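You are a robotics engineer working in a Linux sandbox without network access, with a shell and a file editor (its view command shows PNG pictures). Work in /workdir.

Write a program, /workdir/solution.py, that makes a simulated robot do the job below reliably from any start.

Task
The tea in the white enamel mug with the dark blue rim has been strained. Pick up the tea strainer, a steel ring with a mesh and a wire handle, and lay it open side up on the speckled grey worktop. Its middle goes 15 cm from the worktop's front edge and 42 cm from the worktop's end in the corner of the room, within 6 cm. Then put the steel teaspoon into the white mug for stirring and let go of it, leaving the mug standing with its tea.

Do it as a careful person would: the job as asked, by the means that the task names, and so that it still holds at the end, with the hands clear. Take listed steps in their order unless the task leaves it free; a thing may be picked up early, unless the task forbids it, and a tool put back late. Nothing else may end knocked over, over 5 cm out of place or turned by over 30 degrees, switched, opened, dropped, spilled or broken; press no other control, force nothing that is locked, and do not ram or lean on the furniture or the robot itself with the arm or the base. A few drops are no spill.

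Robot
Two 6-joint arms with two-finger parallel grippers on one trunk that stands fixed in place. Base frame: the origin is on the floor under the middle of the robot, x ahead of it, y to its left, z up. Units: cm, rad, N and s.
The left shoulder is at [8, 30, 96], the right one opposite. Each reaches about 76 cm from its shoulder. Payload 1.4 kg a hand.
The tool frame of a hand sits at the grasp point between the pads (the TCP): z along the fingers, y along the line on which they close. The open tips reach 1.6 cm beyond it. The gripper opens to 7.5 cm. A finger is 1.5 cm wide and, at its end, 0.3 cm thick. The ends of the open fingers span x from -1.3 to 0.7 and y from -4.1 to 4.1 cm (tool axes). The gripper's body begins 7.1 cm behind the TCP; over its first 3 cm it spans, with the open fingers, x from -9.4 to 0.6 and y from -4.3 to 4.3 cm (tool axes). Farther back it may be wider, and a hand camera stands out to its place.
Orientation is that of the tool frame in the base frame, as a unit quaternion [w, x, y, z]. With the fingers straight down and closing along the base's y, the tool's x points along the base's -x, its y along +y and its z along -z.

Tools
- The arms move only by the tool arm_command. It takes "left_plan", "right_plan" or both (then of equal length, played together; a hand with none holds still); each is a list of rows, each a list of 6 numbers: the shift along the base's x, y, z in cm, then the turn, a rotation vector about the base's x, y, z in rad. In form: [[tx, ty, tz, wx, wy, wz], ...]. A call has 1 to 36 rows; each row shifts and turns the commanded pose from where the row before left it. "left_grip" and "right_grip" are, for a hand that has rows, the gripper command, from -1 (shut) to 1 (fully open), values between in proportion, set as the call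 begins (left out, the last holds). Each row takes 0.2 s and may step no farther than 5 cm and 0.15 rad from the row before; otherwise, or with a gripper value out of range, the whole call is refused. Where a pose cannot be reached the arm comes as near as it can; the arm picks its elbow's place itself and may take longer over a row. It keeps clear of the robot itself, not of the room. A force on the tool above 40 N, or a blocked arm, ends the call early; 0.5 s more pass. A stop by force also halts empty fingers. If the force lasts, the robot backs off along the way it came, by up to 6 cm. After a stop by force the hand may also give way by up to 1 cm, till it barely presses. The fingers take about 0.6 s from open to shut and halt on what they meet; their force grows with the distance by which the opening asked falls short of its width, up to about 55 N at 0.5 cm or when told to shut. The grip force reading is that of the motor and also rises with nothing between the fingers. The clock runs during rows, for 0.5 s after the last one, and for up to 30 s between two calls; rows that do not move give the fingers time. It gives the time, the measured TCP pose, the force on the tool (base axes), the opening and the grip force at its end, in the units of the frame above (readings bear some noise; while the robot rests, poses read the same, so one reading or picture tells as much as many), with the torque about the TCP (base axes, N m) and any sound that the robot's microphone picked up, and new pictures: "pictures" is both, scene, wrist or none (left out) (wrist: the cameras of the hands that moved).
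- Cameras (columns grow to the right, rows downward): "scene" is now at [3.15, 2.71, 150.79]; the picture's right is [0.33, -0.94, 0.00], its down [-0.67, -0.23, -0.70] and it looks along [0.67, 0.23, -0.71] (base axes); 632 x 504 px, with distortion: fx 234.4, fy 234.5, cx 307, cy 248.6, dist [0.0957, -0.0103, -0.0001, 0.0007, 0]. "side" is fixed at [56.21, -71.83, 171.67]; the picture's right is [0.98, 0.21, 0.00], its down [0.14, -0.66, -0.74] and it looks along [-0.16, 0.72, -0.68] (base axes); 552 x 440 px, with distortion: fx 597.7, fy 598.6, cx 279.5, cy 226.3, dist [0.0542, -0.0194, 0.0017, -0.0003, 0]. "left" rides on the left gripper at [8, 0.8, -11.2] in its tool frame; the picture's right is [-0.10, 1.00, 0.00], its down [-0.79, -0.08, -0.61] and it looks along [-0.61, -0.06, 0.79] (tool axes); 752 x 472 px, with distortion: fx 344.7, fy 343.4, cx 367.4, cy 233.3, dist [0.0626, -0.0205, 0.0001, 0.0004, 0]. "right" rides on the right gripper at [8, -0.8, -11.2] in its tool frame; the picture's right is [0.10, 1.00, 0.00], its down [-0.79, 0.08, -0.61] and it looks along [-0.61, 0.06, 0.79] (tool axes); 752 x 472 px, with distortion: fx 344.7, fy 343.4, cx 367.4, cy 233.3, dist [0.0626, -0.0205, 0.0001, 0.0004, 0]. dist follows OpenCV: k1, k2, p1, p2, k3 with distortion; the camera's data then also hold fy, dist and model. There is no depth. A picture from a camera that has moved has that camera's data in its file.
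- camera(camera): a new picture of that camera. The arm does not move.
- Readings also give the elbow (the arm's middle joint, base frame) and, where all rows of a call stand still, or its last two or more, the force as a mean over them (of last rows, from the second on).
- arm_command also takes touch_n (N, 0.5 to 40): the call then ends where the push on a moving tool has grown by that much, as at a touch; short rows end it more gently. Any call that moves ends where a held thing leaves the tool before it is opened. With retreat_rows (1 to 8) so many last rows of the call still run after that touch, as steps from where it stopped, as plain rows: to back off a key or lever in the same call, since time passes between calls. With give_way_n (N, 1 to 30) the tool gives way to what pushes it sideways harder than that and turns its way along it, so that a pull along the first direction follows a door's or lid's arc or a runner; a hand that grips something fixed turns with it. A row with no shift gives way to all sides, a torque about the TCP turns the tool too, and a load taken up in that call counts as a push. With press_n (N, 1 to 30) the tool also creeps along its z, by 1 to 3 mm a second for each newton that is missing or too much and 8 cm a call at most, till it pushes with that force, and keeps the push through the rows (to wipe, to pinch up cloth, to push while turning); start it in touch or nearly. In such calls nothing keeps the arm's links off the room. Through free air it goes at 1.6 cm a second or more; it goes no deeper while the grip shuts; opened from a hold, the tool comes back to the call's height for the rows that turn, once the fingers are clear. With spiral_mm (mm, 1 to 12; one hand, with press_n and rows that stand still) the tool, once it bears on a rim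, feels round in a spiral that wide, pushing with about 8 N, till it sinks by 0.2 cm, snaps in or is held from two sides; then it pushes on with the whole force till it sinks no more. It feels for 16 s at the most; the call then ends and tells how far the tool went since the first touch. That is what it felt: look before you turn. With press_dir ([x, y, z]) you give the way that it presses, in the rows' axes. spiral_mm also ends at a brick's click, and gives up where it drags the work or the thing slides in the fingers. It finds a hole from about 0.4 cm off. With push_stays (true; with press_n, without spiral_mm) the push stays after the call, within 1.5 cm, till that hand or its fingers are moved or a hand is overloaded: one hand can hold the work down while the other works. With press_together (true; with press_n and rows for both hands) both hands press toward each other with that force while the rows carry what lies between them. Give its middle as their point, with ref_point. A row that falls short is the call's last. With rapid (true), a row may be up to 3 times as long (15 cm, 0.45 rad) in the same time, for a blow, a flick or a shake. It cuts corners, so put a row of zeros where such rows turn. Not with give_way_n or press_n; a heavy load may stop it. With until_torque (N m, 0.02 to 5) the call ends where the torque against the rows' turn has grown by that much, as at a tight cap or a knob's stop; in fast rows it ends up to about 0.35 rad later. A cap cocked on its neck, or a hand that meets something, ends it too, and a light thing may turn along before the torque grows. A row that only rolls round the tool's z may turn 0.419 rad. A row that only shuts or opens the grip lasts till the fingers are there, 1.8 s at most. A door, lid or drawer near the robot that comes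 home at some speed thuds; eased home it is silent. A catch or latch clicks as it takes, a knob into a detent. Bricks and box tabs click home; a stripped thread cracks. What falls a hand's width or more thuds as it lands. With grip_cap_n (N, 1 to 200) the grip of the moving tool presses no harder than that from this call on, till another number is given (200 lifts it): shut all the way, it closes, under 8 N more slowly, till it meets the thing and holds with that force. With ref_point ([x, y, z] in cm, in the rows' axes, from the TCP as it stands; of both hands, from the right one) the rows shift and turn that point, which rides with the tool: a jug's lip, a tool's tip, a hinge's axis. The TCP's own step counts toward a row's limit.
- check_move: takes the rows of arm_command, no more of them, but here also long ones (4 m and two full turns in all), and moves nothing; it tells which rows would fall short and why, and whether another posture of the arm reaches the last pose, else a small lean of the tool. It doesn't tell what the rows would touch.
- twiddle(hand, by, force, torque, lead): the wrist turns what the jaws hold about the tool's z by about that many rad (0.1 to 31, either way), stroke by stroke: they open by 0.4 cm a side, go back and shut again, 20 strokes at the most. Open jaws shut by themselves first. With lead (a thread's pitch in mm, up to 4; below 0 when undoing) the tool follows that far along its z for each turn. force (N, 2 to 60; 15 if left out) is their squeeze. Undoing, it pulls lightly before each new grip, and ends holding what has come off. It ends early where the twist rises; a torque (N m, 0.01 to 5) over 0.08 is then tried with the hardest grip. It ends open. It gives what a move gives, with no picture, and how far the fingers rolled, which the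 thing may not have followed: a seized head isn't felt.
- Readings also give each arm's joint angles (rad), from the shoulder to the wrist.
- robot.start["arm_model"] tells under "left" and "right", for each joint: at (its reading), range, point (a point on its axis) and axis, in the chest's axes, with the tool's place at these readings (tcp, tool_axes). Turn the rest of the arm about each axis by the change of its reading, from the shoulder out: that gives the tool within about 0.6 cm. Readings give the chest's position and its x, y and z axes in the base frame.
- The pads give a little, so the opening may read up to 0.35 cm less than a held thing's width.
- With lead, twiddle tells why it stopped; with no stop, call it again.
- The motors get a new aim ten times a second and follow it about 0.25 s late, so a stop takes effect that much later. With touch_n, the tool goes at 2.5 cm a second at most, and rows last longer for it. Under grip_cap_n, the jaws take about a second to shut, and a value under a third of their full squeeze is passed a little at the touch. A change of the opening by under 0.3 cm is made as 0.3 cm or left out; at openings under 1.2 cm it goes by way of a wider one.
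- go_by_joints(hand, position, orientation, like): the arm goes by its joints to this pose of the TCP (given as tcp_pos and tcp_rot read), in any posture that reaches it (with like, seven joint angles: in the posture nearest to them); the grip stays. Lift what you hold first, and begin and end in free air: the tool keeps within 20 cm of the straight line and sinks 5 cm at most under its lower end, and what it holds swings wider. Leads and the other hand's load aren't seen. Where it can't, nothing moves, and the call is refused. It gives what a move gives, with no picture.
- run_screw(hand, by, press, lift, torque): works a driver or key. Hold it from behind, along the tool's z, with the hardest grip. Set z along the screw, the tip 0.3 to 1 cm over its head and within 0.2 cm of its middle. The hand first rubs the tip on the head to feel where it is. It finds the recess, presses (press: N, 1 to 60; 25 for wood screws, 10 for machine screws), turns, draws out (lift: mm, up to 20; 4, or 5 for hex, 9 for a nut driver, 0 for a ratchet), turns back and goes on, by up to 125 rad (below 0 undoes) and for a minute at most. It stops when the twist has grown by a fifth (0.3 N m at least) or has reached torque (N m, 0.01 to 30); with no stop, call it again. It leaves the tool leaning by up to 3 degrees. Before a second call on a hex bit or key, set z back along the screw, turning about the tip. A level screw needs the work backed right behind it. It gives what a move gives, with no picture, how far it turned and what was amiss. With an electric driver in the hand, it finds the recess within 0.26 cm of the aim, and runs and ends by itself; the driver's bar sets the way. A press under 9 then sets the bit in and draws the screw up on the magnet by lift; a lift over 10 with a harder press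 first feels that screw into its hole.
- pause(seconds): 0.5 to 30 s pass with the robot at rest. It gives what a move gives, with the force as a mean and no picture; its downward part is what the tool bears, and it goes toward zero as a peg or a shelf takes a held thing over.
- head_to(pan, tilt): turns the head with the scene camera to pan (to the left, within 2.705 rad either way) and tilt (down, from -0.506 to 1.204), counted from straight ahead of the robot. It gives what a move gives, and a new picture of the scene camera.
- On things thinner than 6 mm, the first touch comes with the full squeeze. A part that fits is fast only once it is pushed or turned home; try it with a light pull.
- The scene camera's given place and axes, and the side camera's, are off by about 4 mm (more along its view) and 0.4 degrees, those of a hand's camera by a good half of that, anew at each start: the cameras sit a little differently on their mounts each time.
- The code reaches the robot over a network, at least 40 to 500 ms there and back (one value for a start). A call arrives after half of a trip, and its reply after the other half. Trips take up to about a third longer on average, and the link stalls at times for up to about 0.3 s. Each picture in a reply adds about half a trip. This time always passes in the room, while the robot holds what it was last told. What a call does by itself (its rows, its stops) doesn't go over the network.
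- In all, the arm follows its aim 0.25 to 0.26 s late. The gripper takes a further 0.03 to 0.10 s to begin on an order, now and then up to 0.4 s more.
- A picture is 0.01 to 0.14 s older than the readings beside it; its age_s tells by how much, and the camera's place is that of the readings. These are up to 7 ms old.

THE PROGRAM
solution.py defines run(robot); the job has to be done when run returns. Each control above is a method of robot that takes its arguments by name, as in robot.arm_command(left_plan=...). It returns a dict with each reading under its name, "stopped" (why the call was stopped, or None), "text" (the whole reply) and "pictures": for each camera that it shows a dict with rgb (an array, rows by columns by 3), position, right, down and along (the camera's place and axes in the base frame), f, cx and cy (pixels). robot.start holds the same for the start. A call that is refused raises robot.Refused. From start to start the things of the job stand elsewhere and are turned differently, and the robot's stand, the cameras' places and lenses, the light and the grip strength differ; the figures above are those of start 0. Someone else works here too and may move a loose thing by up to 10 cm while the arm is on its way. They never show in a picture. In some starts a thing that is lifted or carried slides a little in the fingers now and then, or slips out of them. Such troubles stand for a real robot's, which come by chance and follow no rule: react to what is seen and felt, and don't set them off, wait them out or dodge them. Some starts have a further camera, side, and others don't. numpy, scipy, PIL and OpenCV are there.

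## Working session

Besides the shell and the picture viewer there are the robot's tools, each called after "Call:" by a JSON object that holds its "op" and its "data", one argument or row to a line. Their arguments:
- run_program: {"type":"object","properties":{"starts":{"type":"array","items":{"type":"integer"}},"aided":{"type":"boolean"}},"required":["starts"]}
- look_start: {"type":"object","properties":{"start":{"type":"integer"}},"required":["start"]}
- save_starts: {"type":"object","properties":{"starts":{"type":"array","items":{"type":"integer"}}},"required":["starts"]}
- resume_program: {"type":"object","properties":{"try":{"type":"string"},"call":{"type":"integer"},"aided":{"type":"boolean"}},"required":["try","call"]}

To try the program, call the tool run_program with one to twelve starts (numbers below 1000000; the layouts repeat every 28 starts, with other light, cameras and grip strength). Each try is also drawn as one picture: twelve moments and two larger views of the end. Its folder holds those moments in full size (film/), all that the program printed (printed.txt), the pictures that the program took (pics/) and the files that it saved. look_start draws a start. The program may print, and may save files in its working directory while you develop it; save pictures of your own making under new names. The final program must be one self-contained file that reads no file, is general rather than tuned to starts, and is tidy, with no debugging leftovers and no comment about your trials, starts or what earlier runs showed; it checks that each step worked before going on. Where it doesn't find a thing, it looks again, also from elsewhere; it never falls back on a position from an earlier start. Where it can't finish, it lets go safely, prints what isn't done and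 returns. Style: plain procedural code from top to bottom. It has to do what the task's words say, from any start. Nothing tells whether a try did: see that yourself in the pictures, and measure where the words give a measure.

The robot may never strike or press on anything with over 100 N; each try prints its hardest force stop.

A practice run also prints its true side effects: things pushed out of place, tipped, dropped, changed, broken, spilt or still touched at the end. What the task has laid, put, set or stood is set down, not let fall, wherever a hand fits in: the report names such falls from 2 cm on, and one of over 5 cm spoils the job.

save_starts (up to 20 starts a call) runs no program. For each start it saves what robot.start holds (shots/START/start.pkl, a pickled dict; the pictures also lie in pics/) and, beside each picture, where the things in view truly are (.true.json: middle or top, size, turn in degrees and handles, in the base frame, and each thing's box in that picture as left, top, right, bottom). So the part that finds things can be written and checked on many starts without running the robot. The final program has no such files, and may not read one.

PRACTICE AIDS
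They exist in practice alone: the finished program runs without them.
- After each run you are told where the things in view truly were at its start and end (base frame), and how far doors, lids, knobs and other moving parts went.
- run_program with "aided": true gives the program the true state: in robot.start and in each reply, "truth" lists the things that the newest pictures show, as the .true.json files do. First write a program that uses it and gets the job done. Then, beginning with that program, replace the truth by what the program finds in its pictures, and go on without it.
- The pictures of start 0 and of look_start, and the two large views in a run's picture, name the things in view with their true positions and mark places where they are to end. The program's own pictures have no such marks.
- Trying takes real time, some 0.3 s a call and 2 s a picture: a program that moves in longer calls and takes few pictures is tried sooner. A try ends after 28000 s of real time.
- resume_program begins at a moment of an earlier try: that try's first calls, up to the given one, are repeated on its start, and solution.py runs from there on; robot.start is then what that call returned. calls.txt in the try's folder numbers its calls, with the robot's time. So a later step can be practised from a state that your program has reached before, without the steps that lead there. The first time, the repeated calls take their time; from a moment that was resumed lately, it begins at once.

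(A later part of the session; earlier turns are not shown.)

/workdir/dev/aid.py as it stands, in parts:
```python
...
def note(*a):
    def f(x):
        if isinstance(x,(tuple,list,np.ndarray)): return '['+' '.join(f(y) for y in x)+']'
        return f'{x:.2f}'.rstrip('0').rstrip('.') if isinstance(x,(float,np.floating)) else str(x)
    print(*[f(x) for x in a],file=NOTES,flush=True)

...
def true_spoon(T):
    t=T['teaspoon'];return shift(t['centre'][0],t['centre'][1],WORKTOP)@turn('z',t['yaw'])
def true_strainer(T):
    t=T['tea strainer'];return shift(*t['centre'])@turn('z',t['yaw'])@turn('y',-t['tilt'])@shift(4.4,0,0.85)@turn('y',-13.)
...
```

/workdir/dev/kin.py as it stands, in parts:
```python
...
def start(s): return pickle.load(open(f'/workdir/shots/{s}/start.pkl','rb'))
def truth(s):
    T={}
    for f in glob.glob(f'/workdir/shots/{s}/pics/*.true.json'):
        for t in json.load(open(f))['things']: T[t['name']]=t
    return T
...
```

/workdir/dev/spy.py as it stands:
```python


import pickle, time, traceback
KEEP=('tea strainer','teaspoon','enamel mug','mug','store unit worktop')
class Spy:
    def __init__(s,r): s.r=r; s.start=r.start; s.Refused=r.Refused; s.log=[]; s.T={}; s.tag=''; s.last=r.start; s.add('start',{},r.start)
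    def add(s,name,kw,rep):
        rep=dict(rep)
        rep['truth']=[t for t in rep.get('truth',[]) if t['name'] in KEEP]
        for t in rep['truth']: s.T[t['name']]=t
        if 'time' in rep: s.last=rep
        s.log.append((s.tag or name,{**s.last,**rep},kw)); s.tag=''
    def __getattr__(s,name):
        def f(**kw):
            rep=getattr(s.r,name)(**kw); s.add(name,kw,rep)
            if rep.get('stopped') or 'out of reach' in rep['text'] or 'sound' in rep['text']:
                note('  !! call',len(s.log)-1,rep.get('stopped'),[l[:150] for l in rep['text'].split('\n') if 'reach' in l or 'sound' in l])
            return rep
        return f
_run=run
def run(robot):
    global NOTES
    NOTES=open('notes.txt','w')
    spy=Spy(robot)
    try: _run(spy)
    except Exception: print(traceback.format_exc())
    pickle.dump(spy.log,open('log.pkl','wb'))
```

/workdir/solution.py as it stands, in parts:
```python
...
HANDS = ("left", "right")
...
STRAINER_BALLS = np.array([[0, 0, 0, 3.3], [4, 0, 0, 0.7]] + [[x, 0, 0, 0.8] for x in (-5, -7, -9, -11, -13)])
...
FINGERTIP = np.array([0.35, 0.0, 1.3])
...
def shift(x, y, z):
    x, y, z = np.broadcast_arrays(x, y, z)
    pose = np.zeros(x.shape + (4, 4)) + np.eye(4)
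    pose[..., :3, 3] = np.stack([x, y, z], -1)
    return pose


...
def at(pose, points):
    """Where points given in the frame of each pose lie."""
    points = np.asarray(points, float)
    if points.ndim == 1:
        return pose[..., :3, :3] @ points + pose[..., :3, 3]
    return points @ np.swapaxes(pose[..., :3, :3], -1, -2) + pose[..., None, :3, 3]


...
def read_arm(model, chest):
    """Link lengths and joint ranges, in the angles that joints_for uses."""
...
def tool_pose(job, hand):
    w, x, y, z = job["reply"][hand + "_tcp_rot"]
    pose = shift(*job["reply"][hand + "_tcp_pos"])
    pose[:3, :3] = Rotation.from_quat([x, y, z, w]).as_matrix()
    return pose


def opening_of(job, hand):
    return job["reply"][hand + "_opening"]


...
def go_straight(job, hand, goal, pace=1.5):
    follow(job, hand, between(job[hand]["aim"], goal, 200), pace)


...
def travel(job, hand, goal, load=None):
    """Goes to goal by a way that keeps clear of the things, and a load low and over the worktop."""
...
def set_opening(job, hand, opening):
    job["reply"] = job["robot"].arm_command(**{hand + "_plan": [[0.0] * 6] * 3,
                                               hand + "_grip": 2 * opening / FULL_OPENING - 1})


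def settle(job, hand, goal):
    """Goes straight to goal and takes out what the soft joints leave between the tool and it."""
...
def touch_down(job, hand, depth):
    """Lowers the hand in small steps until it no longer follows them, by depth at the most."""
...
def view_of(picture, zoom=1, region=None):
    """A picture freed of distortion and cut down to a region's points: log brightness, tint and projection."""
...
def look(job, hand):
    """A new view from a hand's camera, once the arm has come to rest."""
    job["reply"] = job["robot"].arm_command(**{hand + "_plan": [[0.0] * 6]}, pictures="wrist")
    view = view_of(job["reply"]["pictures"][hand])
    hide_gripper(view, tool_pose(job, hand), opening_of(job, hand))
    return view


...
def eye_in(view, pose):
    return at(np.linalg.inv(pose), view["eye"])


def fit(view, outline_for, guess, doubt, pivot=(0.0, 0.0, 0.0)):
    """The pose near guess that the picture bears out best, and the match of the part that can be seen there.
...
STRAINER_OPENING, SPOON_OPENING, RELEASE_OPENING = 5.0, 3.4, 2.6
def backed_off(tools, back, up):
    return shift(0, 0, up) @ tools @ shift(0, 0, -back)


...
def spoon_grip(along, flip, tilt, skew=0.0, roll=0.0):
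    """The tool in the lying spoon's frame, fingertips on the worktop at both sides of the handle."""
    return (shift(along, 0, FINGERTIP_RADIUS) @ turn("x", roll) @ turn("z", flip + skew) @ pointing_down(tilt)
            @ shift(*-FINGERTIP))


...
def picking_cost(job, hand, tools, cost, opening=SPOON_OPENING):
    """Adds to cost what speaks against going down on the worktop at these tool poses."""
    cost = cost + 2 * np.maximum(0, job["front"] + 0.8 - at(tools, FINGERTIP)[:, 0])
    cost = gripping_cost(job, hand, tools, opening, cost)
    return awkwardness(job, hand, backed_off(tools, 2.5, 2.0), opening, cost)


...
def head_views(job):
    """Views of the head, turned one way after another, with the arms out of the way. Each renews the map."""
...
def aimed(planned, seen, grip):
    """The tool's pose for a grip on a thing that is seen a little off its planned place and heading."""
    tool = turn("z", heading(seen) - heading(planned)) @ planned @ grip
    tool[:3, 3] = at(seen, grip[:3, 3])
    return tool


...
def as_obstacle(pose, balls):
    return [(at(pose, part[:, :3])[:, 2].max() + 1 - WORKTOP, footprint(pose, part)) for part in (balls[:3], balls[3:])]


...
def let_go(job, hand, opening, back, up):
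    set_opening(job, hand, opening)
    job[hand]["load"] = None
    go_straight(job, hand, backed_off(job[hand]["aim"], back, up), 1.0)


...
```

View /workdir/v/a.png

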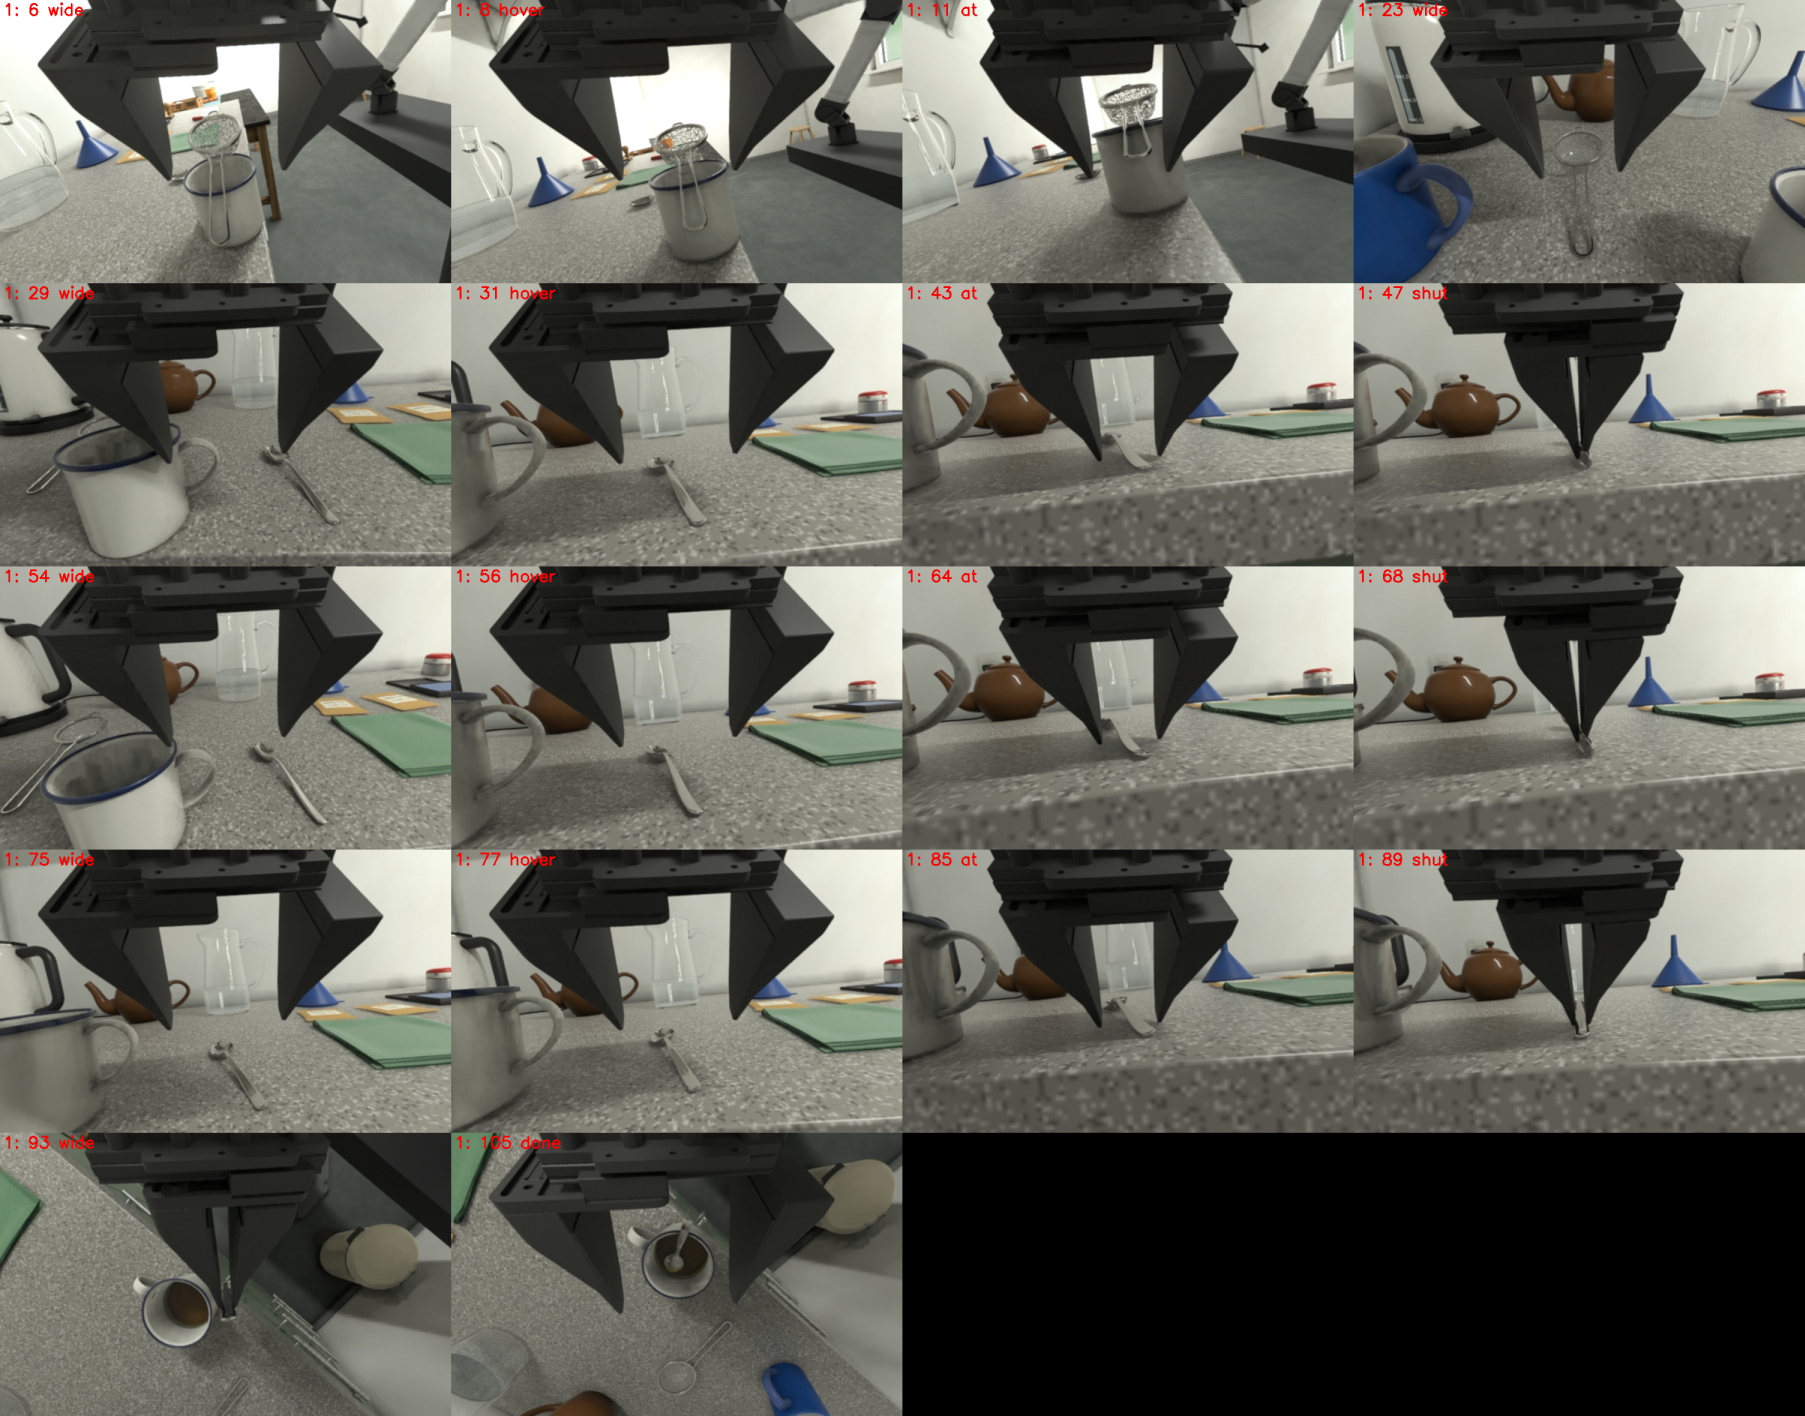

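```bash
cd /workdir && cat > dev/exp_grip.py <<'E'


def run(robot):
    job = {"robot": robot, "reply": robot.start, "head": None, "ruled out": [], "loose": [], "laid": None}
    for hand in HANDS:
        tool, view = tool_pose(job, hand), view_of(robot.start["pictures"][hand])
        job[hand] = read_arm(robot.start["arm_model"][hand], np.array(robot.start["chest position"]))
        job[hand].update(aim=tool, load=None, sight={"matrix": view["matrix"] @ tool, "eye": eye_in(view, tool), "hidden": view["hidden"]})
    next(head_views(job));T=robot.T
    job['loose']=as_obstacle(true_strainer(T),STRAINER_BALLS)
    home=true_spoon(T);rs=np.random.default_rng(int(robot.start['pictures']['scene']['rgb'].sum()));n=0;last=None
    for _ in range(3000):
        if n>=30: break
        S=true_spoon(T)
        if T['teaspoon']['tilt']>30 or T['teaspoon']['centre'][2]<90: note('flipped');break
        along=rs.choice([-4.4,-3.3,-2.2,-1.]);tilt=rs.choice([0,15,30,40,50]);skew=rs.choice([0,0,-12,12,-24,24]);how=rs.choice(['plain','cap5','cap15']);relief=rs.choice([0,.7])
        opening=SPOON_OPENING/np.cos(np.radians(skew))+1.5*abs(np.tan(np.radians(skew)))
        grip=spoon_grip(along,0,tilt,skew);hold=spoon_grip(along,0,tilt);hand='right'
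        if not picking_cost(job,hand,np.array([S@grip,home@hold]),np.zeros(2),opening).max()<3: continue
        n+=1
        try:
            set_opening(job,hand,6.)
            travel(job,hand,backed_off(S@grip,2.5,3.5))
            seen,sc=fit(look(job,hand),spoon_outline,S,np.array([.7,1,.8,2,3,3]))
            set_opening(job,hand,opening)
            settle(job, hand, backed_off(aimed(S, seen, grip), 0, 2.0))
            go_straight(job, hand, shift(0, 0, -1.0) @ job[hand]["aim"], 0.6)
            touch_down(job, hand, 4.0)
            tip=at(np.linalg.inv(seen),at(tool_pose(job, hand), FINGERTIP))
            set_opening(job, hand, 1.6)
            go_straight(job, hand, shift(0, 0, relief or -0.3) @ job[hand]["aim"])
            o1=0
            if how!='plain':
                job['reply']=robot.arm_command(**{hand+'_plan':[[0.]*6]*6,hand+'_grip':-1},grip_cap_n=float(how[3:]));o1=opening_of(job,hand)
                job['reply']=robot.arm_command(**{hand+'_plan':[[0.]*6]*3,hand+'_grip':-1},grip_cap_n=200)
            else: set_opening(job,hand,0)
            o2=opening_of(job,hand);taken=tool_pose(job,hand)
            go_straight(job,hand,backed_off(taken,0,1.5),1.)
            note('TRIAL',how,relief,along,tilt,skew,*tip,o1,o2,opening_of(job,hand),T['teaspoon']['tilt'],T['teaspoon']['centre'][2],sc)
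            put=home@hold;put[2,3]=taken[2,3]
            if opening_of(job,hand)>.25:
                travel(job,hand,backed_off(put,0,1.5));go_straight(job,hand,put,.8)
            else: go_straight(job,hand,taken,.8)
            let_go(job,hand,3.4,1,3)
        except Setback as e:
            note('SETBACK',e);let_go(job,hand,3.4,1,3)
    robot.log=robot.log[:1]
E
cat src/*.py dev/aid.py dev/exp_grip.py dev/spy.py > solution.py; python3 -c "
import sys;sys.path.insert(0,'dev')
from kin import *
for s in range(28):
    T=truth(s);print(s,T['teaspoon']['centre'][:2],T['teaspoon']['yaw'],T['enamel mug']['centre'][:2],end=' | ')"
```

```text
0 [58.8, -13.9] -7.0 [45.0, -1.7] | 1 [56.6, -4.4] 14.0 [51.5, 9.0] | 2 [59.4, -8.2] -107.0 [45.0, 4.0] | 3 [48.6, -10.3] 18.0 [45.0, 1.5] | 4 [55.1, -7.9] 51.0 [50.0, 6.6] | 5 [55.7, -12.9] -163.0 [50.0, 0.6] | 6 [43.4, -12.4] -38.0 [42.6, 4.0] | 7 [52.2, -6.9] 159.0 [50.0, 5.5] | 8 [55.6, -12.5] -118.0 [42.4, 4.0] | 9 [63.4, -4.9] -15.0 [53.3, 9.0] | 10 [48.9, -6.6] -159.0 [50.0, 5.1] | 11 [63.7, -13.6] -127.0 [50.0, -0.5] | 12 [64.1, -11.5] 48.0 [50.0, -4.3] | 13 [49.6, -19.6] -177.0 [45.0, -3.7] | 14 [58.9, -16.2] 142.0 [58.4, 4.0] | 15 [40.7, -9.1] 77.0 [41.9, 9.0] | 16 [40.2, -16.3] 35.0 [48.9, 4.0] | 17 [62.6, -11.2] -172.0 [65.0, 0.3] | 18 [47.6, -14.0] -10.0 [50.0, -0.5] | 19 [62.3, -6.3] 55.0 [50.0, -0.2] | 20 [62.2, -11.8] 41.0 [48.9, 4.0] | 21 [55.8, -13.9] 97.0 [54.3, 4.0] | 22 [54.8, -11.8] 92.0 [58.9, 4.0] | 23 [57.5, -13.0] 6.0 [57.2, 4.0] | 24 [61.4, -14.1] 180.0 [59.0, 4.0] | 25 [54.6, -8.1] -178.0 [50.0, 1.9] | 26 [63.9, -8.5] 137.0 [50.0, -3.3] | 27 [58.8, -8.6] -4.0 [50.0, 8.9] | 
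```

Call:
{"op": "run_program", "data": {
  "starts": [18,16,4],
  "aided": true
}}

```text
start 18: the program ran to its end; ended at 750 s after 635 calls; force stops 0; side effects: strainer was dragged, not carried; picture: runs/009_start18/film.png
truly, at the start (base frame, cm): tea strainer middle [49.7, 1.3, 100.7], turned -90.0 degrees; store unit worktop top [68.4, -3.0, 91.0], turned -90.0 degrees; teaspoon middle [47.6, -14.0, 91.7], turned -10.0 degrees; enamel mug middle [50.0, -0.5, 95.0], turned -80.0 degrees; folded cleaning cloth middle [53.0, -25.0, 91.3], its own corners [[44.9, -16.8, 91.1], [44.8, -17.5, 91.3], [45.3, -17.4, 91.4], [45.6, -17.1, 91.6]], 26% lying open; marker pen middle [50.0, -45.0, 91.9], turned -20.0 degrees; mug middle [56.1, 30.2, 95.7], turned -90.0 degrees; top store unit drawer middle [62.2, 40.7, 77.9], slid to 0.0 (shut 0.0, open 47.5); batch card middle [51.0, -60.0, 91.0], its own corners [[46.8, -53.9, 91.0], [47.7, -66.6, 91.0], [55.2, -66.1, 91.0], [54.3, -53.4, 91.0]], 100% lying open; kettle switch middle [65.3, 43.3, 94.8], turned to 0.0 degrees (shut 0.0, open 14.0); labelled sachet middle [68.0, -35.0, 91.4]; right store unit cupboard drawer middle [62.2, -49.1, 77.9], slid to 0.0 (shut 0.0, open 47.5); labelled sachet middle [68.0, -22.0, 91.4]; left store unit cupboard drawer middle [62.2, -5.4, 77.9], slid to 0.0 (shut 0.0, open 47.5); second store unit drawer middle [62.2, 40.7, 63.5], slid to 0.0 (shut 0.0, open 47.5)
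truly, at the end (base frame, cm): tea strainer middle [49.5, 5.5, 99.1], turned -88.0 degrees; store unit worktop top [68.4, -3.0, 91.0], turned -90.0 degrees; teaspoon middle [46.7, -14.2, 91.7], turned -11.0 degrees; enamel mug middle [50.0, -0.5, 95.0], turned -80.0 degrees; folded cleaning cloth middle [52.7, -27.4, 91.3], its own corners [[43.5, -20.5, 91.1], [43.5, -21.1, 91.3], [44.2, -20.8, 91.4], [44.3, -20.7, 91.6]], 26% lying open; labelled sachet middle [68.0, -22.0, 91.4]; left store unit cupboard drawer middle [62.2, -5.4, 77.9], slid to 0.0 (shut 0.0, open 47.5); marker pen middle [50.0, -45.0, 91.9], turned -20.0 degrees; labelled sachet middle [68.0, -35.0, 91.4]; mug middle [56.1, 30.2, 95.7], turned -90.0 degrees; water jug middle [81.0, -5.0, 101.5], turned -90.0 degrees; funnel middle [83.0, -27.0, 97.2], turned -90.0 degrees; right store unit cupboard drawer middle [62.2, -49.1, 77.9], slid to 0.0 (shut 0.0, open 47.5)
truly, parts that move: top store unit drawer slides from 0 (shut) to 475 (open) mm: 0 at the start, 0 to 0 on the way, 0 at the end; kettle switch turns from 0 (shut) to 14 (open) degrees: 0 at the start, 0 to 0 on the way, 0 at the end; right store unit cupboard drawer slides from 0 (shut) to 475 (open) mm: 0 at the start, 0 to 0 on the way, 0 at the end; left store unit cupboard drawer slides from 0 (shut) to 475 (open) mm: 0 at the start, 0 to 0 on the way, 0 at the end; second store unit drawer slides from 0 (shut) to 475 (open) mm: 0 at the start, 0 to 0 on the way, 0 at the end

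start 16: the program ran to its end; ended at 782 s after 605 calls; force stops 0; side effects: none; picture: runs/009_start16/film.png
truly, at the start (base frame, cm): tea strainer middle [48.6, 5.8, 100.7], turned -90.0 degrees; store unit worktop top [63.4, -8.0, 91.0], turned -90.0 degrees; teaspoon middle [40.2, -16.3, 91.7], turned 35.0 degrees; enamel mug middle [48.9, 4.0, 95.0], turned -80.0 degrees; marker pen middle [45.0, -50.0, 91.9], turned -20.0 degrees; mug middle [54.9, 34.7, 95.7], turned -90.0 degrees; folded cleaning cloth middle [48.0, -30.0, 91.3], its own corners [[39.9, -21.8, 91.1], [39.8, -22.5, 91.3], [40.3, -22.4, 91.4], [40.6, -22.1, 91.6]], 26% lying open; batch card middle [46.0, -65.0, 91.0], its own corners [[41.8, -58.9, 91.0], [42.7, -71.6, 91.0], [50.2, -71.1, 91.0], [49.3, -58.4, 91.0]], 100% lying open; kettle switch middle [60.3, 38.3, 94.8], turned to 0.0 degrees (shut 0.0, open 14.0); top store unit drawer middle [57.2, 35.7, 77.9], slid to 0.0 (shut 0.0, open 47.5); kettle middle [70.0, 40.7, 102.4], turned -90.0 degrees; labelled sachet middle [63.0, -40.0, 91.4]; kettle lid middle [70.1, 43.5, 112.5], turned to -0.0 degrees (shut 0.0, open 82.0); right store unit cupboard drawer middle [57.2, -54.1, 77.9], slid to 0.0 (shut 0.0, open 47.5); kettle base middle [70.0, 43.8, 92.1], turned -90.0 degrees
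truly, at the end (base frame, cm): tea strainer middle [48.6, 5.8, 100.7], turned -90.0 degrees; store unit worktop top [63.4, -8.0, 91.0], turned -90.0 degrees; teaspoon middle [39.7, -16.7, 91.7], turned 36.0 degrees; enamel mug middle [48.9, 4.0, 95.0], turned -80.0 degrees; folded cleaning cloth middle [48.0, -30.0, 91.3], its own corners [[39.9, -21.8, 91.1], [39.8, -22.5, 91.3], [40.3, -22.4, 91.4], [40.6, -22.1, 91.6]], 26% lying open; labelled sachet middle [63.0, -27.0, 91.4]; left store unit cupboard drawer middle [57.2, -10.4, 77.9], slid to 0.0 (shut 0.0, open 47.5); marker pen middle [45.0, -50.0, 91.9], turned -20.0 degrees; labelled sachet middle [63.0, -40.0, 91.4]; mug middle [54.9, 34.7, 95.7], turned -90.0 degrees; water jug middle [76.0, -10.0, 101.5], turned -90.0 degrees; kettle switch middle [60.3, 38.3, 94.8], turned to 0.0 degrees (shut 0.0, open 14.0); funnel middle [78.0, -32.0, 97.2], turned -90.0 degrees; right store unit cupboard drawer middle [57.2, -54.1, 77.9], slid to 0.0 (shut 0.0, open 47.5)
truly, parts that move: kettle switch turns from 0 (shut) to 14 (open) degrees: 0 at the start, 0 to 0 on the way, 0 at the end; top store unit drawer slides from 0 (shut) to 475 (open) mm: 0 at the start, 0 to 0 on the way, 0 at the end; kettle lid turns from 0 (shut) to 82 (open) degrees: -0 at the start, -0 to -0 on the way, -0 at the end; right store unit cupboard drawer slides from 0 (shut) to 475 (open) mm: 0 at the start, 0 to 0 on the way, 0 at the end; left store unit cupboard drawer slides from 0 (shut) to 475 (open) mm: 0 at the start, 0 to 0 on the way, 0 at the end

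start 4: the program ran to its end; ended at 203 s after 127 calls; force stops 1, the hardest at 40 N; side effects: none; picture: runs/009_start4/film.png
truly, at the start (base frame, cm): tea strainer middle [49.7, 8.4, 100.7], turned -90.0 degrees; store unit worktop top [68.4, -8.0, 91.0], turned -90.0 degrees; teaspoon middle [55.1, -7.9, 91.7], turned 51.0 degrees; enamel mug middle [50.0, 6.6, 95.0], turned -80.0 degrees; folded cleaning cloth middle [53.0, -30.0, 91.3], its own corners [[44.9, -21.8, 91.1], [44.8, -22.5, 91.3], [45.3, -22.4, 91.4], [45.6, -22.1, 91.6]], 26% lying open; mug middle [56.1, 37.3, 95.7], turned -90.0 degrees; marker pen middle [50.0, -50.0, 91.9], turned -20.0 degrees; top store unit drawer middle [62.2, 35.7, 77.9], slid to 0.0 (shut 0.0, open 47.5); kettle switch middle [65.3, 38.3, 94.8], turned to 0.0 degrees (shut 0.0, open 14.0); labelled sachet middle [68.0, -27.0, 91.4]; left store unit cupboard drawer middle [62.2, -10.4, 77.9], slid to 0.0 (shut 0.0, open 47.5); labelled sachet middle [68.0, -40.0, 91.4]; second store unit drawer middle [62.2, 35.7, 63.5], slid to 0.0 (shut 0.0, open 47.5); batch card middle [51.0, -65.0, 91.0], its own corners [[46.8, -58.9, 91.0], [47.7, -71.6, 91.0], [55.2, -71.1, 91.0], [54.3, -58.4, 91.0]], 100% lying open; right store unit cupboard drawer middle [62.2, -54.1, 77.9], slid to 0.0 (shut 0.0, open 47.5)
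truly, at the end (base frame, cm): tea strainer middle [49.7, 8.4, 100.7], turned -90.0 degrees; store unit worktop top [68.4, -8.0, 91.0], turned -90.0 degrees; teaspoon middle [53.4, -8.8, 91.7], turned 61.0 degrees; enamel mug middle [50.0, 6.6, 95.0], turned -80.0 degrees; labelled sachet middle [68.0, -27.0, 91.4]; folded cleaning cloth middle [53.0, -30.0, 91.3], its own corners [[44.9, -21.8, 91.1], [44.8, -22.5, 91.3], [45.3, -22.4, 91.4], [45.6, -22.1, 91.6]], 26% lying open; left store unit cupboard drawer middle [62.2, -10.4, 77.9], slid to 0.0 (shut 0.0, open 47.5); water jug middle [81.0, -10.0, 101.5], turned -90.0 degrees; labelled sachet middle [68.0, -40.0, 91.4]; funnel middle [83.0, -32.0, 97.2], turned -90.0 degrees; teapot lid middle [82.1, 14.7, 103.9], turned -70.0 degrees; teapot middle [82.0, 15.0, 96.9], turned -70.0 degrees; mug middle [56.1, 37.3, 95.7], turned -90.0 degrees; marker pen middle [50.0, -50.0, 91.9], turned -20.0 degrees
truly, parts that move: top store unit drawer slides from 0 (shut) to 475 (open) mm: 0 at the start, 0 to 0 on the way, 0 at the end; kettle switch turns from 0 (shut) to 14 (open) degrees: 0 at the start, 0 to 0 on the way, 0 at the end; left store unit cupboard drawer slides from 0 (shut) to 475 (open) mm: 0 at the start, 0 to 0 on the way, 0 at the end; second store unit drawer slides from 0 (shut) to 475 (open) mm: 0 at the start, 0 to 0 on the way, 0 at the end; right store unit cupboard drawer slides from 0 (shut) to 475 (open) mm: 0 at the start, 0 to 0 on the way, 0 at the end
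Traceback (most recent call last):
  File "solution.py", line 1218, in run
    settle(job, hand, backed_off(aimed(S, seen, grip), 0, 2.0))
    ~~~~~~^^^^^^^^^^^^^^^^^^^^^^^^^^^^^^^^^^^^^^^^^^^^^^^^^^^^^
  File "solution.py", line 309, in settle
    go_straight(job, hand, goal, 1.0)
    ~~~~~~~~~~~^^^^^^^^^^^^^^^^^^^^^^
  File "solution.py", line 269, in go_straight
    follow(job, hand, between(job[hand]["aim"], goal, 200), pace)
    ~~~~~~^^^^^^^^^^^^^^^^^^^^^^^^^^^^^^^^^^^^^^^^^^^^^^^^^^^^^^^
  File "solution.py", line 265, in follow
    check(arrived, f"the {hand} arm stopped: {reply['stopped'] or 'out of reach'}")
    ~~~~~^^^^^^^^^^^^^^^^^^^^^^^^^^^^^^^^^^^^^^^^^^^^^^^^^^^^^^^^^^^^^^^^^^^^^^^^^^
  File "solution.py", line 65, in check
    raise Setback(trouble)
<run_path>.Setback: the right arm stopped: stopped in row 4 (right hand): the force on the tool passed its limit at 40 N (the readings are from after the stop); the commanded pose is now the measured one

During handling of the above exception, another exception occurred:

Traceback (most recent call last):
  File "solution.py", line 1264, in run
    try: _run(spy)
         ~~~~^^^^^
  File "solution.py", line 1238, in run
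    note('SETBACK',e);let_go(job,hand,3.4,1,3)
                      ~~~~~~^^^^^^^^^^^^^^^^^^
  File "solution.py", line 1020, in let_go
    go_straight(job, hand, backed_off(job[hand]["aim"], back, up), 1.0)
    ~~~~~~~~~~~^^^^^^^^^^^^^^^^^^^^^^^^^^^^^^^^^^^^^^^^^^^^^^^^^^^^^^^^
  File "solution.py", line 269, in go_straight
    follow(job, hand, between(job[hand]["aim"], goal, 200), pace)
    ~~~~~~^^^^^^^^^^^^^^^^^^^^^^^^^^^^^^^^^^^^^^^^^^^^^^^^^^^^^^^
  File "solution.py", line 265, in follow
    check(arrived, f"the {hand} arm stopped: {reply['stopped'] or 'out of reach'}")
    ~~~~~^^^^^^^^^^^^^^^^^^^^^^^^^^^^^^^^^^^^^^^^^^^^^^^^^^^^^^^^^^^^^^^^^^^^^^^^^^
  File "solution.py", line 65, in check
    raise Setback(trouble)
<run_path>.Setback: the right arm stopped: stopped in row 3 (right hand): the arm was blocked; the commanded pose is now the measured one
```

```bash
cd /workdir; grep -h -v -e touch -e edges -e mugs runs/009_*/notes.txt | cut -c6-120; grep -h touch runs/009_*/notes.txt | awk 'NR%9==0'
```

```text
 cap15 0.7 -4.4 0 0 -4.31 0.01 2.36 0.71 0.71 0.71 1 92.7 0.46
 cap15 0 -3.3 40 -24 -3.22 -0.06 -0.07 0.19 0.15 0.15 90 92.7 0.4
 cap15 0.7 -3.3 50 12 -3.08 -0.02 0.3 0.19 0.15 0.15 88 92.7 0.38
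 cap5 0 -4.4 50 -12 -4.08 0.07 -0.07 0.78 0.71 0.71 5 92.4 0.34
 cap15 0.7 -4.4 50 12 -4.29 -0.05 0.05 0.84 0.84 0.84 6 92.1 0.39
 cap5 0.7 -2.2 15 0 -2.13 0.02 1.62 0.63 0.53 0.53 16 92.6 0.42
 cap15 0 -1 50 24 -0.9 -0.06 0.07 0.21 0.21 0.21 88 92.7 0.35
 cap15 0.7 -2.2 0 -12 -2.26 -0.06 0.61 0.63 0.63 0.63 17 92.7 0.34
 plain 0.7 -3.3 30 -24 -3.31 0.04 0.66 0 0.17 0.17 90 92.8 0.41
 plain 0 -2.2 15 24 -2.15 0.02 1.91 0 0.21 0.21 87 92.8 0.42
 plain 0 -2.2 50 0 -2.06 -0.03 0.18 0 0.63 0.63 3 92.4 0.4
 plain 0.7 -4.4 30 24 -4.26 -0 0.14 0 0 0 5 91.7 0.4
 cap15 0.7 -4.4 15 0 -4.34 -0.05 0.66 0.76 0.76 0.76 6 92.7 0.36
 cap15 0 -3.3 50 -24 -2.65 -0.11 0.03 0.19 0.15 0.15 90 92.7 0.37
 cap15 0.7 -2.2 0 24 -2.08 0.08 0.67 0.63 0.59 0.59 13 92.7 0.36
 cap5 0.7 -1 40 12 -0.91 0.09 0.38 0.25 0.19 0.19 87 92.9 0.41
 cap15 0.7 -2.2 40 0 -2.1 0.01 0.16 0.65 0.65 0.65 1 92.4 0.35
 cap15 0 -2.2 50 12 -2.12 0.08 0.38 0.21 0.17 0.17 89 92.8 0.41
 plain 0.7 -2.2 40 0 -2.13 0.08 0.65 0 0.55 0.55 17 92.4 0.36
 plain 0.7 -1 15 -12 -0.92 0.08 0.89 0 0.48 0.48 26 92.6 0.39
 cap15 0.7 -1 40 0 -0.93 0.02 -0.04 0.61 0.55 0.55 13 92.5 0.37
 plain 0.7 -2.2 30 12 -2.18 0.1 0.92 0 0.19 0.19 87 92.8 0.36
 plain 0 -2.2 50 24 -2.22 0.03 0.21 0 0.15 0.15 88 92.9 0.33
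 plain 0.7 -3.3 40 -12 -3.27 0.11 0.3 0 0.63 0.63 10 92.4 0.35
 cap15 0.7 -2.2 0 0 -2.24 0.1 0.74 0.63 0.57 0.57 13 92.8 0.36
 plain 0.7 -4.4 50 -24 -4.08 0.19 0.77 0 0.15 0.15 89 93 0.38
 cap5 0 -2.2 50 -24 -1.63 0.16 0.77 0.57 0.57 0.57 32 92.5 0.38
 cap5 0 -4.4 15 -24 -4.33 0.06 0.45 1.62 0.67 0.67 16 92.5 0.39
 cap5 0 -2.2 0 12 -2.1 0.02 0.29 1.34 0.55 0.55 21 92.8 0.32
 plain 0 -3.3 0 0 -3.39 0.15 1.12 0 0.63 0.63 10 92.6 0.37
 cap15 0 -3.3 30 -12 -3.24 -0.02 0.23 0.7 0.7 0.7 3 92.5 0.45
 cap5 0.7 -3.3 30 0 -3.13 0.04 -0.12 0.68 0.68 0.68 15 92.5 0.48
 plain 0 -4.4 30 0 -4.27 0.11 -0.16 0 0.73 0.73 10 92.6 0.39
 plain 0 -3.3 40 -12 -3.2 0.03 -0.01 0 0.13 0.13 91 92.7 0.47
 cap5 0 -2.2 50 12 -1.79 0.3 -0.25 0.22 0.15 0.15 87 92.3 0.45
 plain 0.7 -4.4 30 0 -4.17 0.06 0.51 0 0.7 0.7 2 92.4 0.4
 plain 0 -2.2 50 0 -1.91 0.27 0.05 0 0.59 0.57 12 92.1 0.48
 cap5 0.7 -2.2 40 -12 -1.97 -0.01 0.13 0.62 0.62 0.62 9 92.5 0.42
 cap5 0 -4.4 40 24 -4.2 0.21 0.86 0.68 0.68 0.68 18 92.1 0.38
call 191 stopped in row 4 (right hand): the held thing left the tool; the commanded pose is now the measured one []
CK the right arm stopped: stopped in row 4 (right hand): the held thing left the tool; the commanded pose is now th
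 cap15 0 -2.2 50 -12 -1.97 0.17 0.04 0.68 0.68 0.68 5 92.2 0.43
call 212 stopped in row 4 (right hand): the held thing left the tool; the commanded pose is now the measured one []
CK the right arm stopped: stopped in row 4 (right hand): the held thing left the tool; the commanded pose is now th
 plain 0 -4.4 30 0 -4.22 0.01 0.03 0 0.7 0.7 16 92.8 0.46
 plain 0.7 -4.4 40 0 -4.27 0.05 0.3 0 0.73 0.73 1 92.3 0.44
 cap15 0.7 -4.4 30 -12 -4.26 0.04 0.26 0.75 0.75 0.75 12 92.6 0.47
 cap15 0.7 -4.4 50 -12 -4.05 0.28 0.57 0.73 0.73 0.73 1 92.2 0.4
 cap5 0.7 -4.4 50 0 -4.1 0.34 0.03 0.79 0.79 0.79 3 92.2 0.46
 plain 0.7 -3.3 50 0 -3.02 0.34 0.13 0 0.68 0.68 2 92.4 0.44
 cap15 0.7 -3.3 40 12 -3.27 -0.08 -0.02 0.18 0.13 0.13 88 92.4 0.5
 cap5 0 -3.3 50 -24 -3.18 0.07 -0.12 0.2 0.13 0.13 91 92.6 0.37
 cap15 0.7 -4.4 30 0 -4.21 -0.06 0.13 0.75 0.75 0.75 17 92.4 0.42
 cap15 0.7 -4.4 15 24 -4.29 -0.01 1.4 0.2 0.15 0.15 87 92.9 0.32
 cap5 0 -3.3 50 -24 -3.1 0.17 -0.23 0.2 0.13 0.13 91 92.5 0.37
 plain 0.7 -4.4 50 -24 -4.25 -0.07 0.51 0 0.13 0.13 90 92.8 0.38
 plain 0 -4.4 40 24 -4.39 0.05 0.05 0 0.18 0.18 86 92.6 0.44
 cap15 0.7 -2.2 50 0 -1.55 0.34 0.04 0.64 0.64 0.64 13 92.1 0.45
 cap15 0.7 -3.3 15 12 -3.14 0.12 0.06 0.22 0.18 0.18 88 92.7 0.27
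 cap15 0 -4.4 50 -24 -4.23 0.08 0.09 0.22 0.22 0.22 87 92.9 0.39
 cap15 0.7 -4.4 50 -24 -4.4 -0.06 0.21 0.81 0.81 0.81 5 92.5 0.34
 cap5 0 -3.3 50 0 -2.98 0.2 0.03 0.68 0.68 0.68 2 92 0.44
 plain 0 -2.2 40 -12 -2.04 0.05 -0.07 0 0.59 0.75 16 92 0.45
 plain 0 -3.3 40 -12 -3.19 0.09 0.52 0 0.64 0.64 3 92.2 0.44
 cap5 0.7 -1 30 -24 -1.06 0.03 2.56 0 0 0 13 91.7 0.03
 cap15 0 -4.4 40 -12 -4.07 -0.14 0.79 0.19 0.15 0.15 91 92.6 0.26
 cap15 0 -2.2 30 0 -2.17 -0.14 0.67 0.59 0.53 0.53 33 92.9 0.33
call 61 stopped in row 4 (right hand): the held thing left the tool; the commanded pose is now the measured one []
CK the right arm stopped: stopped in row 4 (right hand): the held thing left the tool; the commanded pose is now th
 cap5 0 -4.4 40 0 -4.6 0.07 0.84 0.19 0.12 0.12 85 93.3 0.31
 cap5 0.7 -1 30 -12 -1.11 -0.01 0.71 0.56 0.5 0.5 19 93.2 0.33
 cap15 0 -4.4 40 0 -4.44 -0.11 0.42 0.15 0.12 0.12 92 92.9 0.34
call 125 stopped in row 4 (right hand): the force on the tool passed its limit at 40 N (the readings are from after
CK the right arm stopped: stopped in row 4 (right hand): the force on the tool passed its limit at 40 N (the readin
call 127 stopped in row 3 (right hand): the arm was blocked; the commanded pose is now the measured one [right hand
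  touch [0.49 0.27 0.03 0.04] [2.6 1.9 3.7 8 9.3] lag 1.24
  touch [0.44 0.39 0.14 0.03 0.03] [2.9 2.1 2.8 4.7 7.8 10.7] lag 1.41
  touch [0.51 0.35 0.16 0.05 0.04] [2.7 2.8 2.2 2.9 8.4 7.5] lag 1.35
  touch [0.46 0.35 0.12 0.03 0.01] [2.5 1.3 1.6 5.2 6.4 9.8] lag 1.61
  touch [0.46 0.33 0.47 0.1 0.03 0.05] [2.2 1.8 2.8 1.5 2.8 5.9 7.1] lag 1.42
  touch [0.44 0.39 0.45 0.38 0.16 0.05 -0] [1.8 2.2 2.5 2.6 2.5 1.7 3.6 5.1] lag 1.54
  touch [0.46 0.32 0.03 0.04 -0] [1.9 2.4 2.4 5 6.4 9] lag 1.76
```

View /workdir/runs/009_start4/film.png

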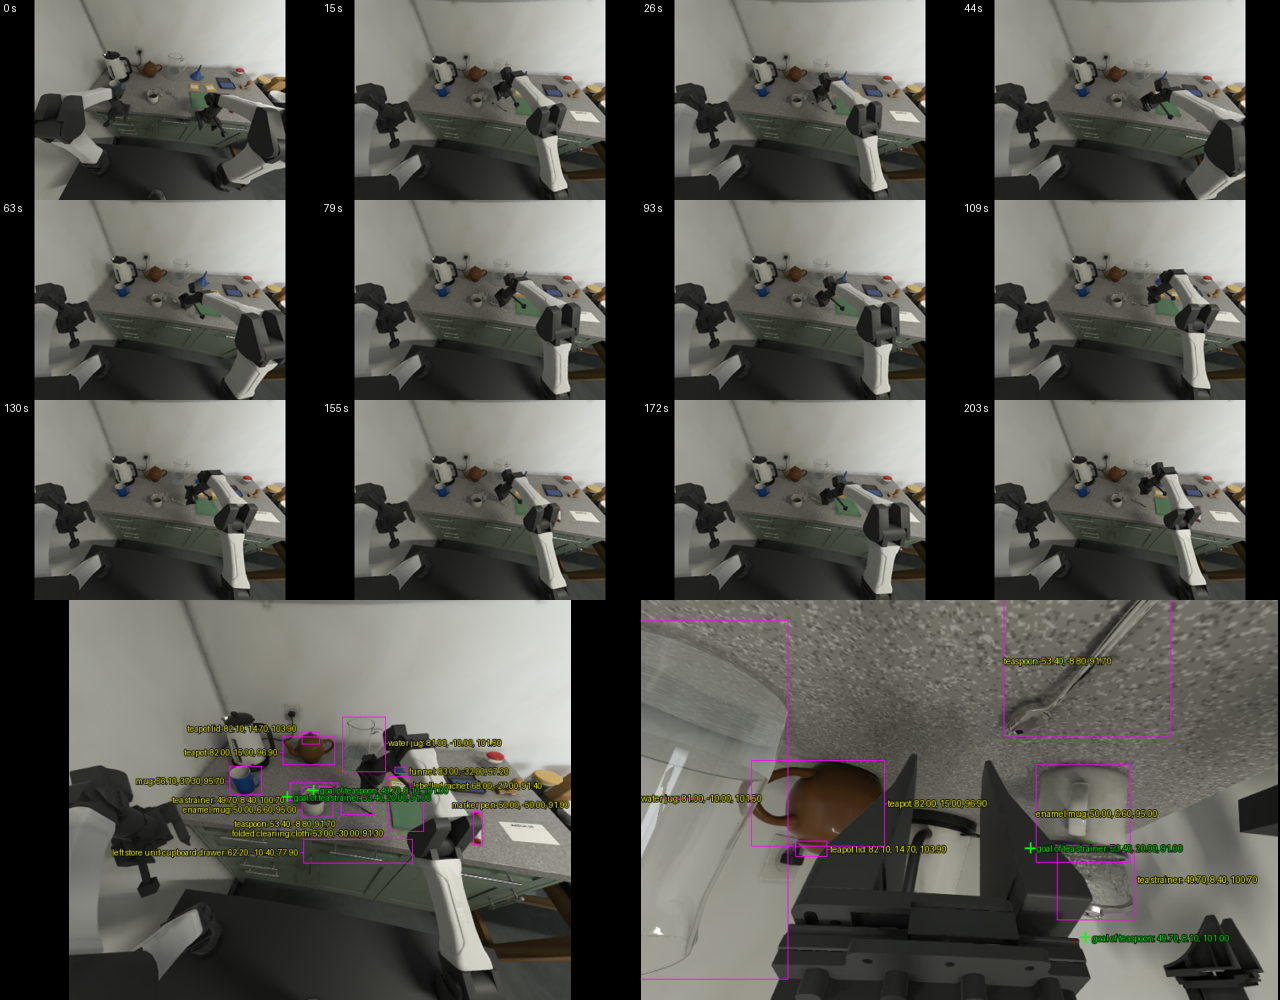

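View /workdir/runs/009_start18/film.png

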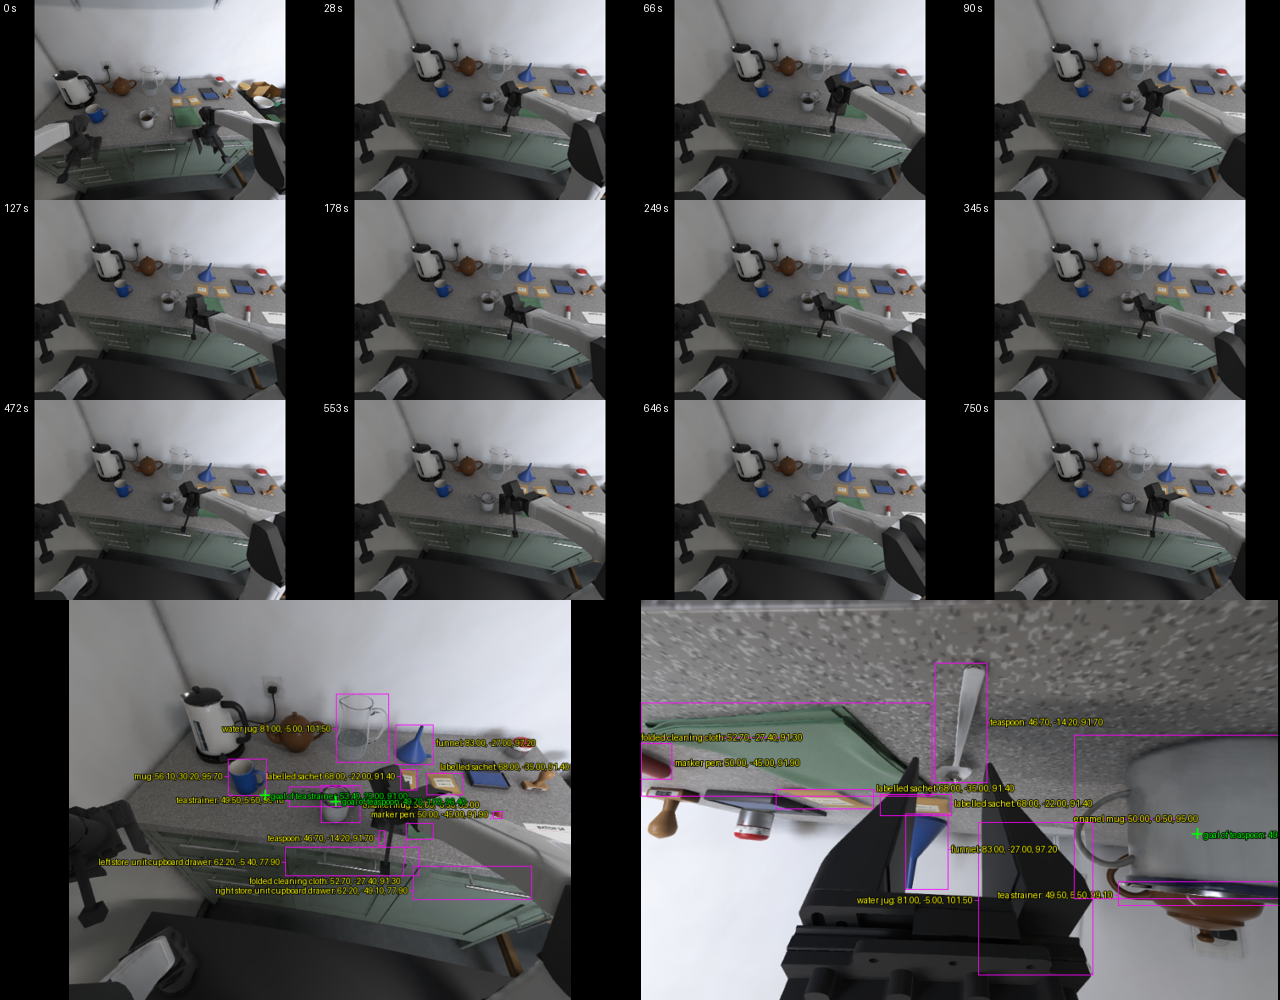

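```bash
cd /workdir && tail -8 runs/009_start4/calls.txt | cut -c1-330; ls runs/009_start4/pics | tail -5; cat runs/009_start4/notes.txt | cut -c1-400
```

```text
120 189.3 s arm_command
121 190.9 s arm_command
122 192.9 s arm_command
123 194.1 s arm_command
124 196.5 s arm_command
125 199.7 s arm_command
126 201.2 s arm_command
127 203.0 s arm_command
103_right.png
126_right.json
126_right.png
150_right.json
150_right.png
edges 0.04 12.14 0.22
mugs 0.33 0.24
  touch [0.03 0.01 0.06] [9.1 9.5 11.9 12.3] lag 3.21
TRIAL cap5 0.7 -1 30 -24 -1.06 0.03 2.56 0 0 0 13 91.7 0.03
  touch [0.49 0.4 0.14 0.04 0.04] [2.1 2.4 2 5.1 6.9 8.6] lag 1.55
TRIAL cap15 0 -4.4 40 -12 -4.07 -0.14 0.79 0.19 0.15 0.15 91 92.6 0.26
  touch [0.46 0.32 0.03 0.04 -0] [1.9 2.4 2.4 5 6.4 9] lag 1.76
TRIAL cap15 0 -2.2 30 0 -2.17 -0.14 0.67 0.59 0.53 0.53 33 92.9 0.33
  !! call 61 stopped in row 4 (right hand): the held thing left the tool; the commanded pose is now the measured one []
SETBACK the right arm stopped: stopped in row 4 (right hand): the held thing left the tool; the commanded pose is now the measured one
  touch [0.2 0.04 0.02] [1.3 4.5 5.1 6.6] lag 0.75
TRIAL cap5 0 -4.4 40 0 -4.6 0.07 0.84 0.19 0.12 0.12 85 93.3 0.31
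  touch [0.05 0.05 0.07 0.01] [3 5.2 5.2 4.8 5.7] lag 1.34
TRIAL cap5 0.7 -1 30 -12 -1.11 -0.01 0.71 0.56 0.5 0.5 19 93.2 0.33
  touch [0.28 0.46 0.23 0.02 0.03] [2.5 1.5 1.7 3.7 6 7.7] lag 1.54
TRIAL cap15 0 -4.4 40 0 -4.44 -0.11 0.42 0.15 0.12 0.12 92 92.9 0.34
  !! call 125 stopped in row 4 (right hand): the force on the tool passed its limit at 40 N (the readings are from after the stop); the commanded pose is now the measured one [right hand out of reach, approached as far as the arm can: row 4 (row 4: the arm can't take that pose from this posture; short by 0.7 cm and 0.0 rad)]
SETBACK the right arm stopped: stopped in row 4 (right hand): the force on the tool passed its limit at 40 N (the readings are from after the stop); the commanded pose is now the measured one
  !! call 127 stopped in row 3 (right hand): the arm was blocked; the commanded pose is now the measured one [right hand out of reach, approached as far as the arm can: row 2 (row 2: the arm can't take that pose from this posture; short by 1.1 cm and 0.0 rad)]
```

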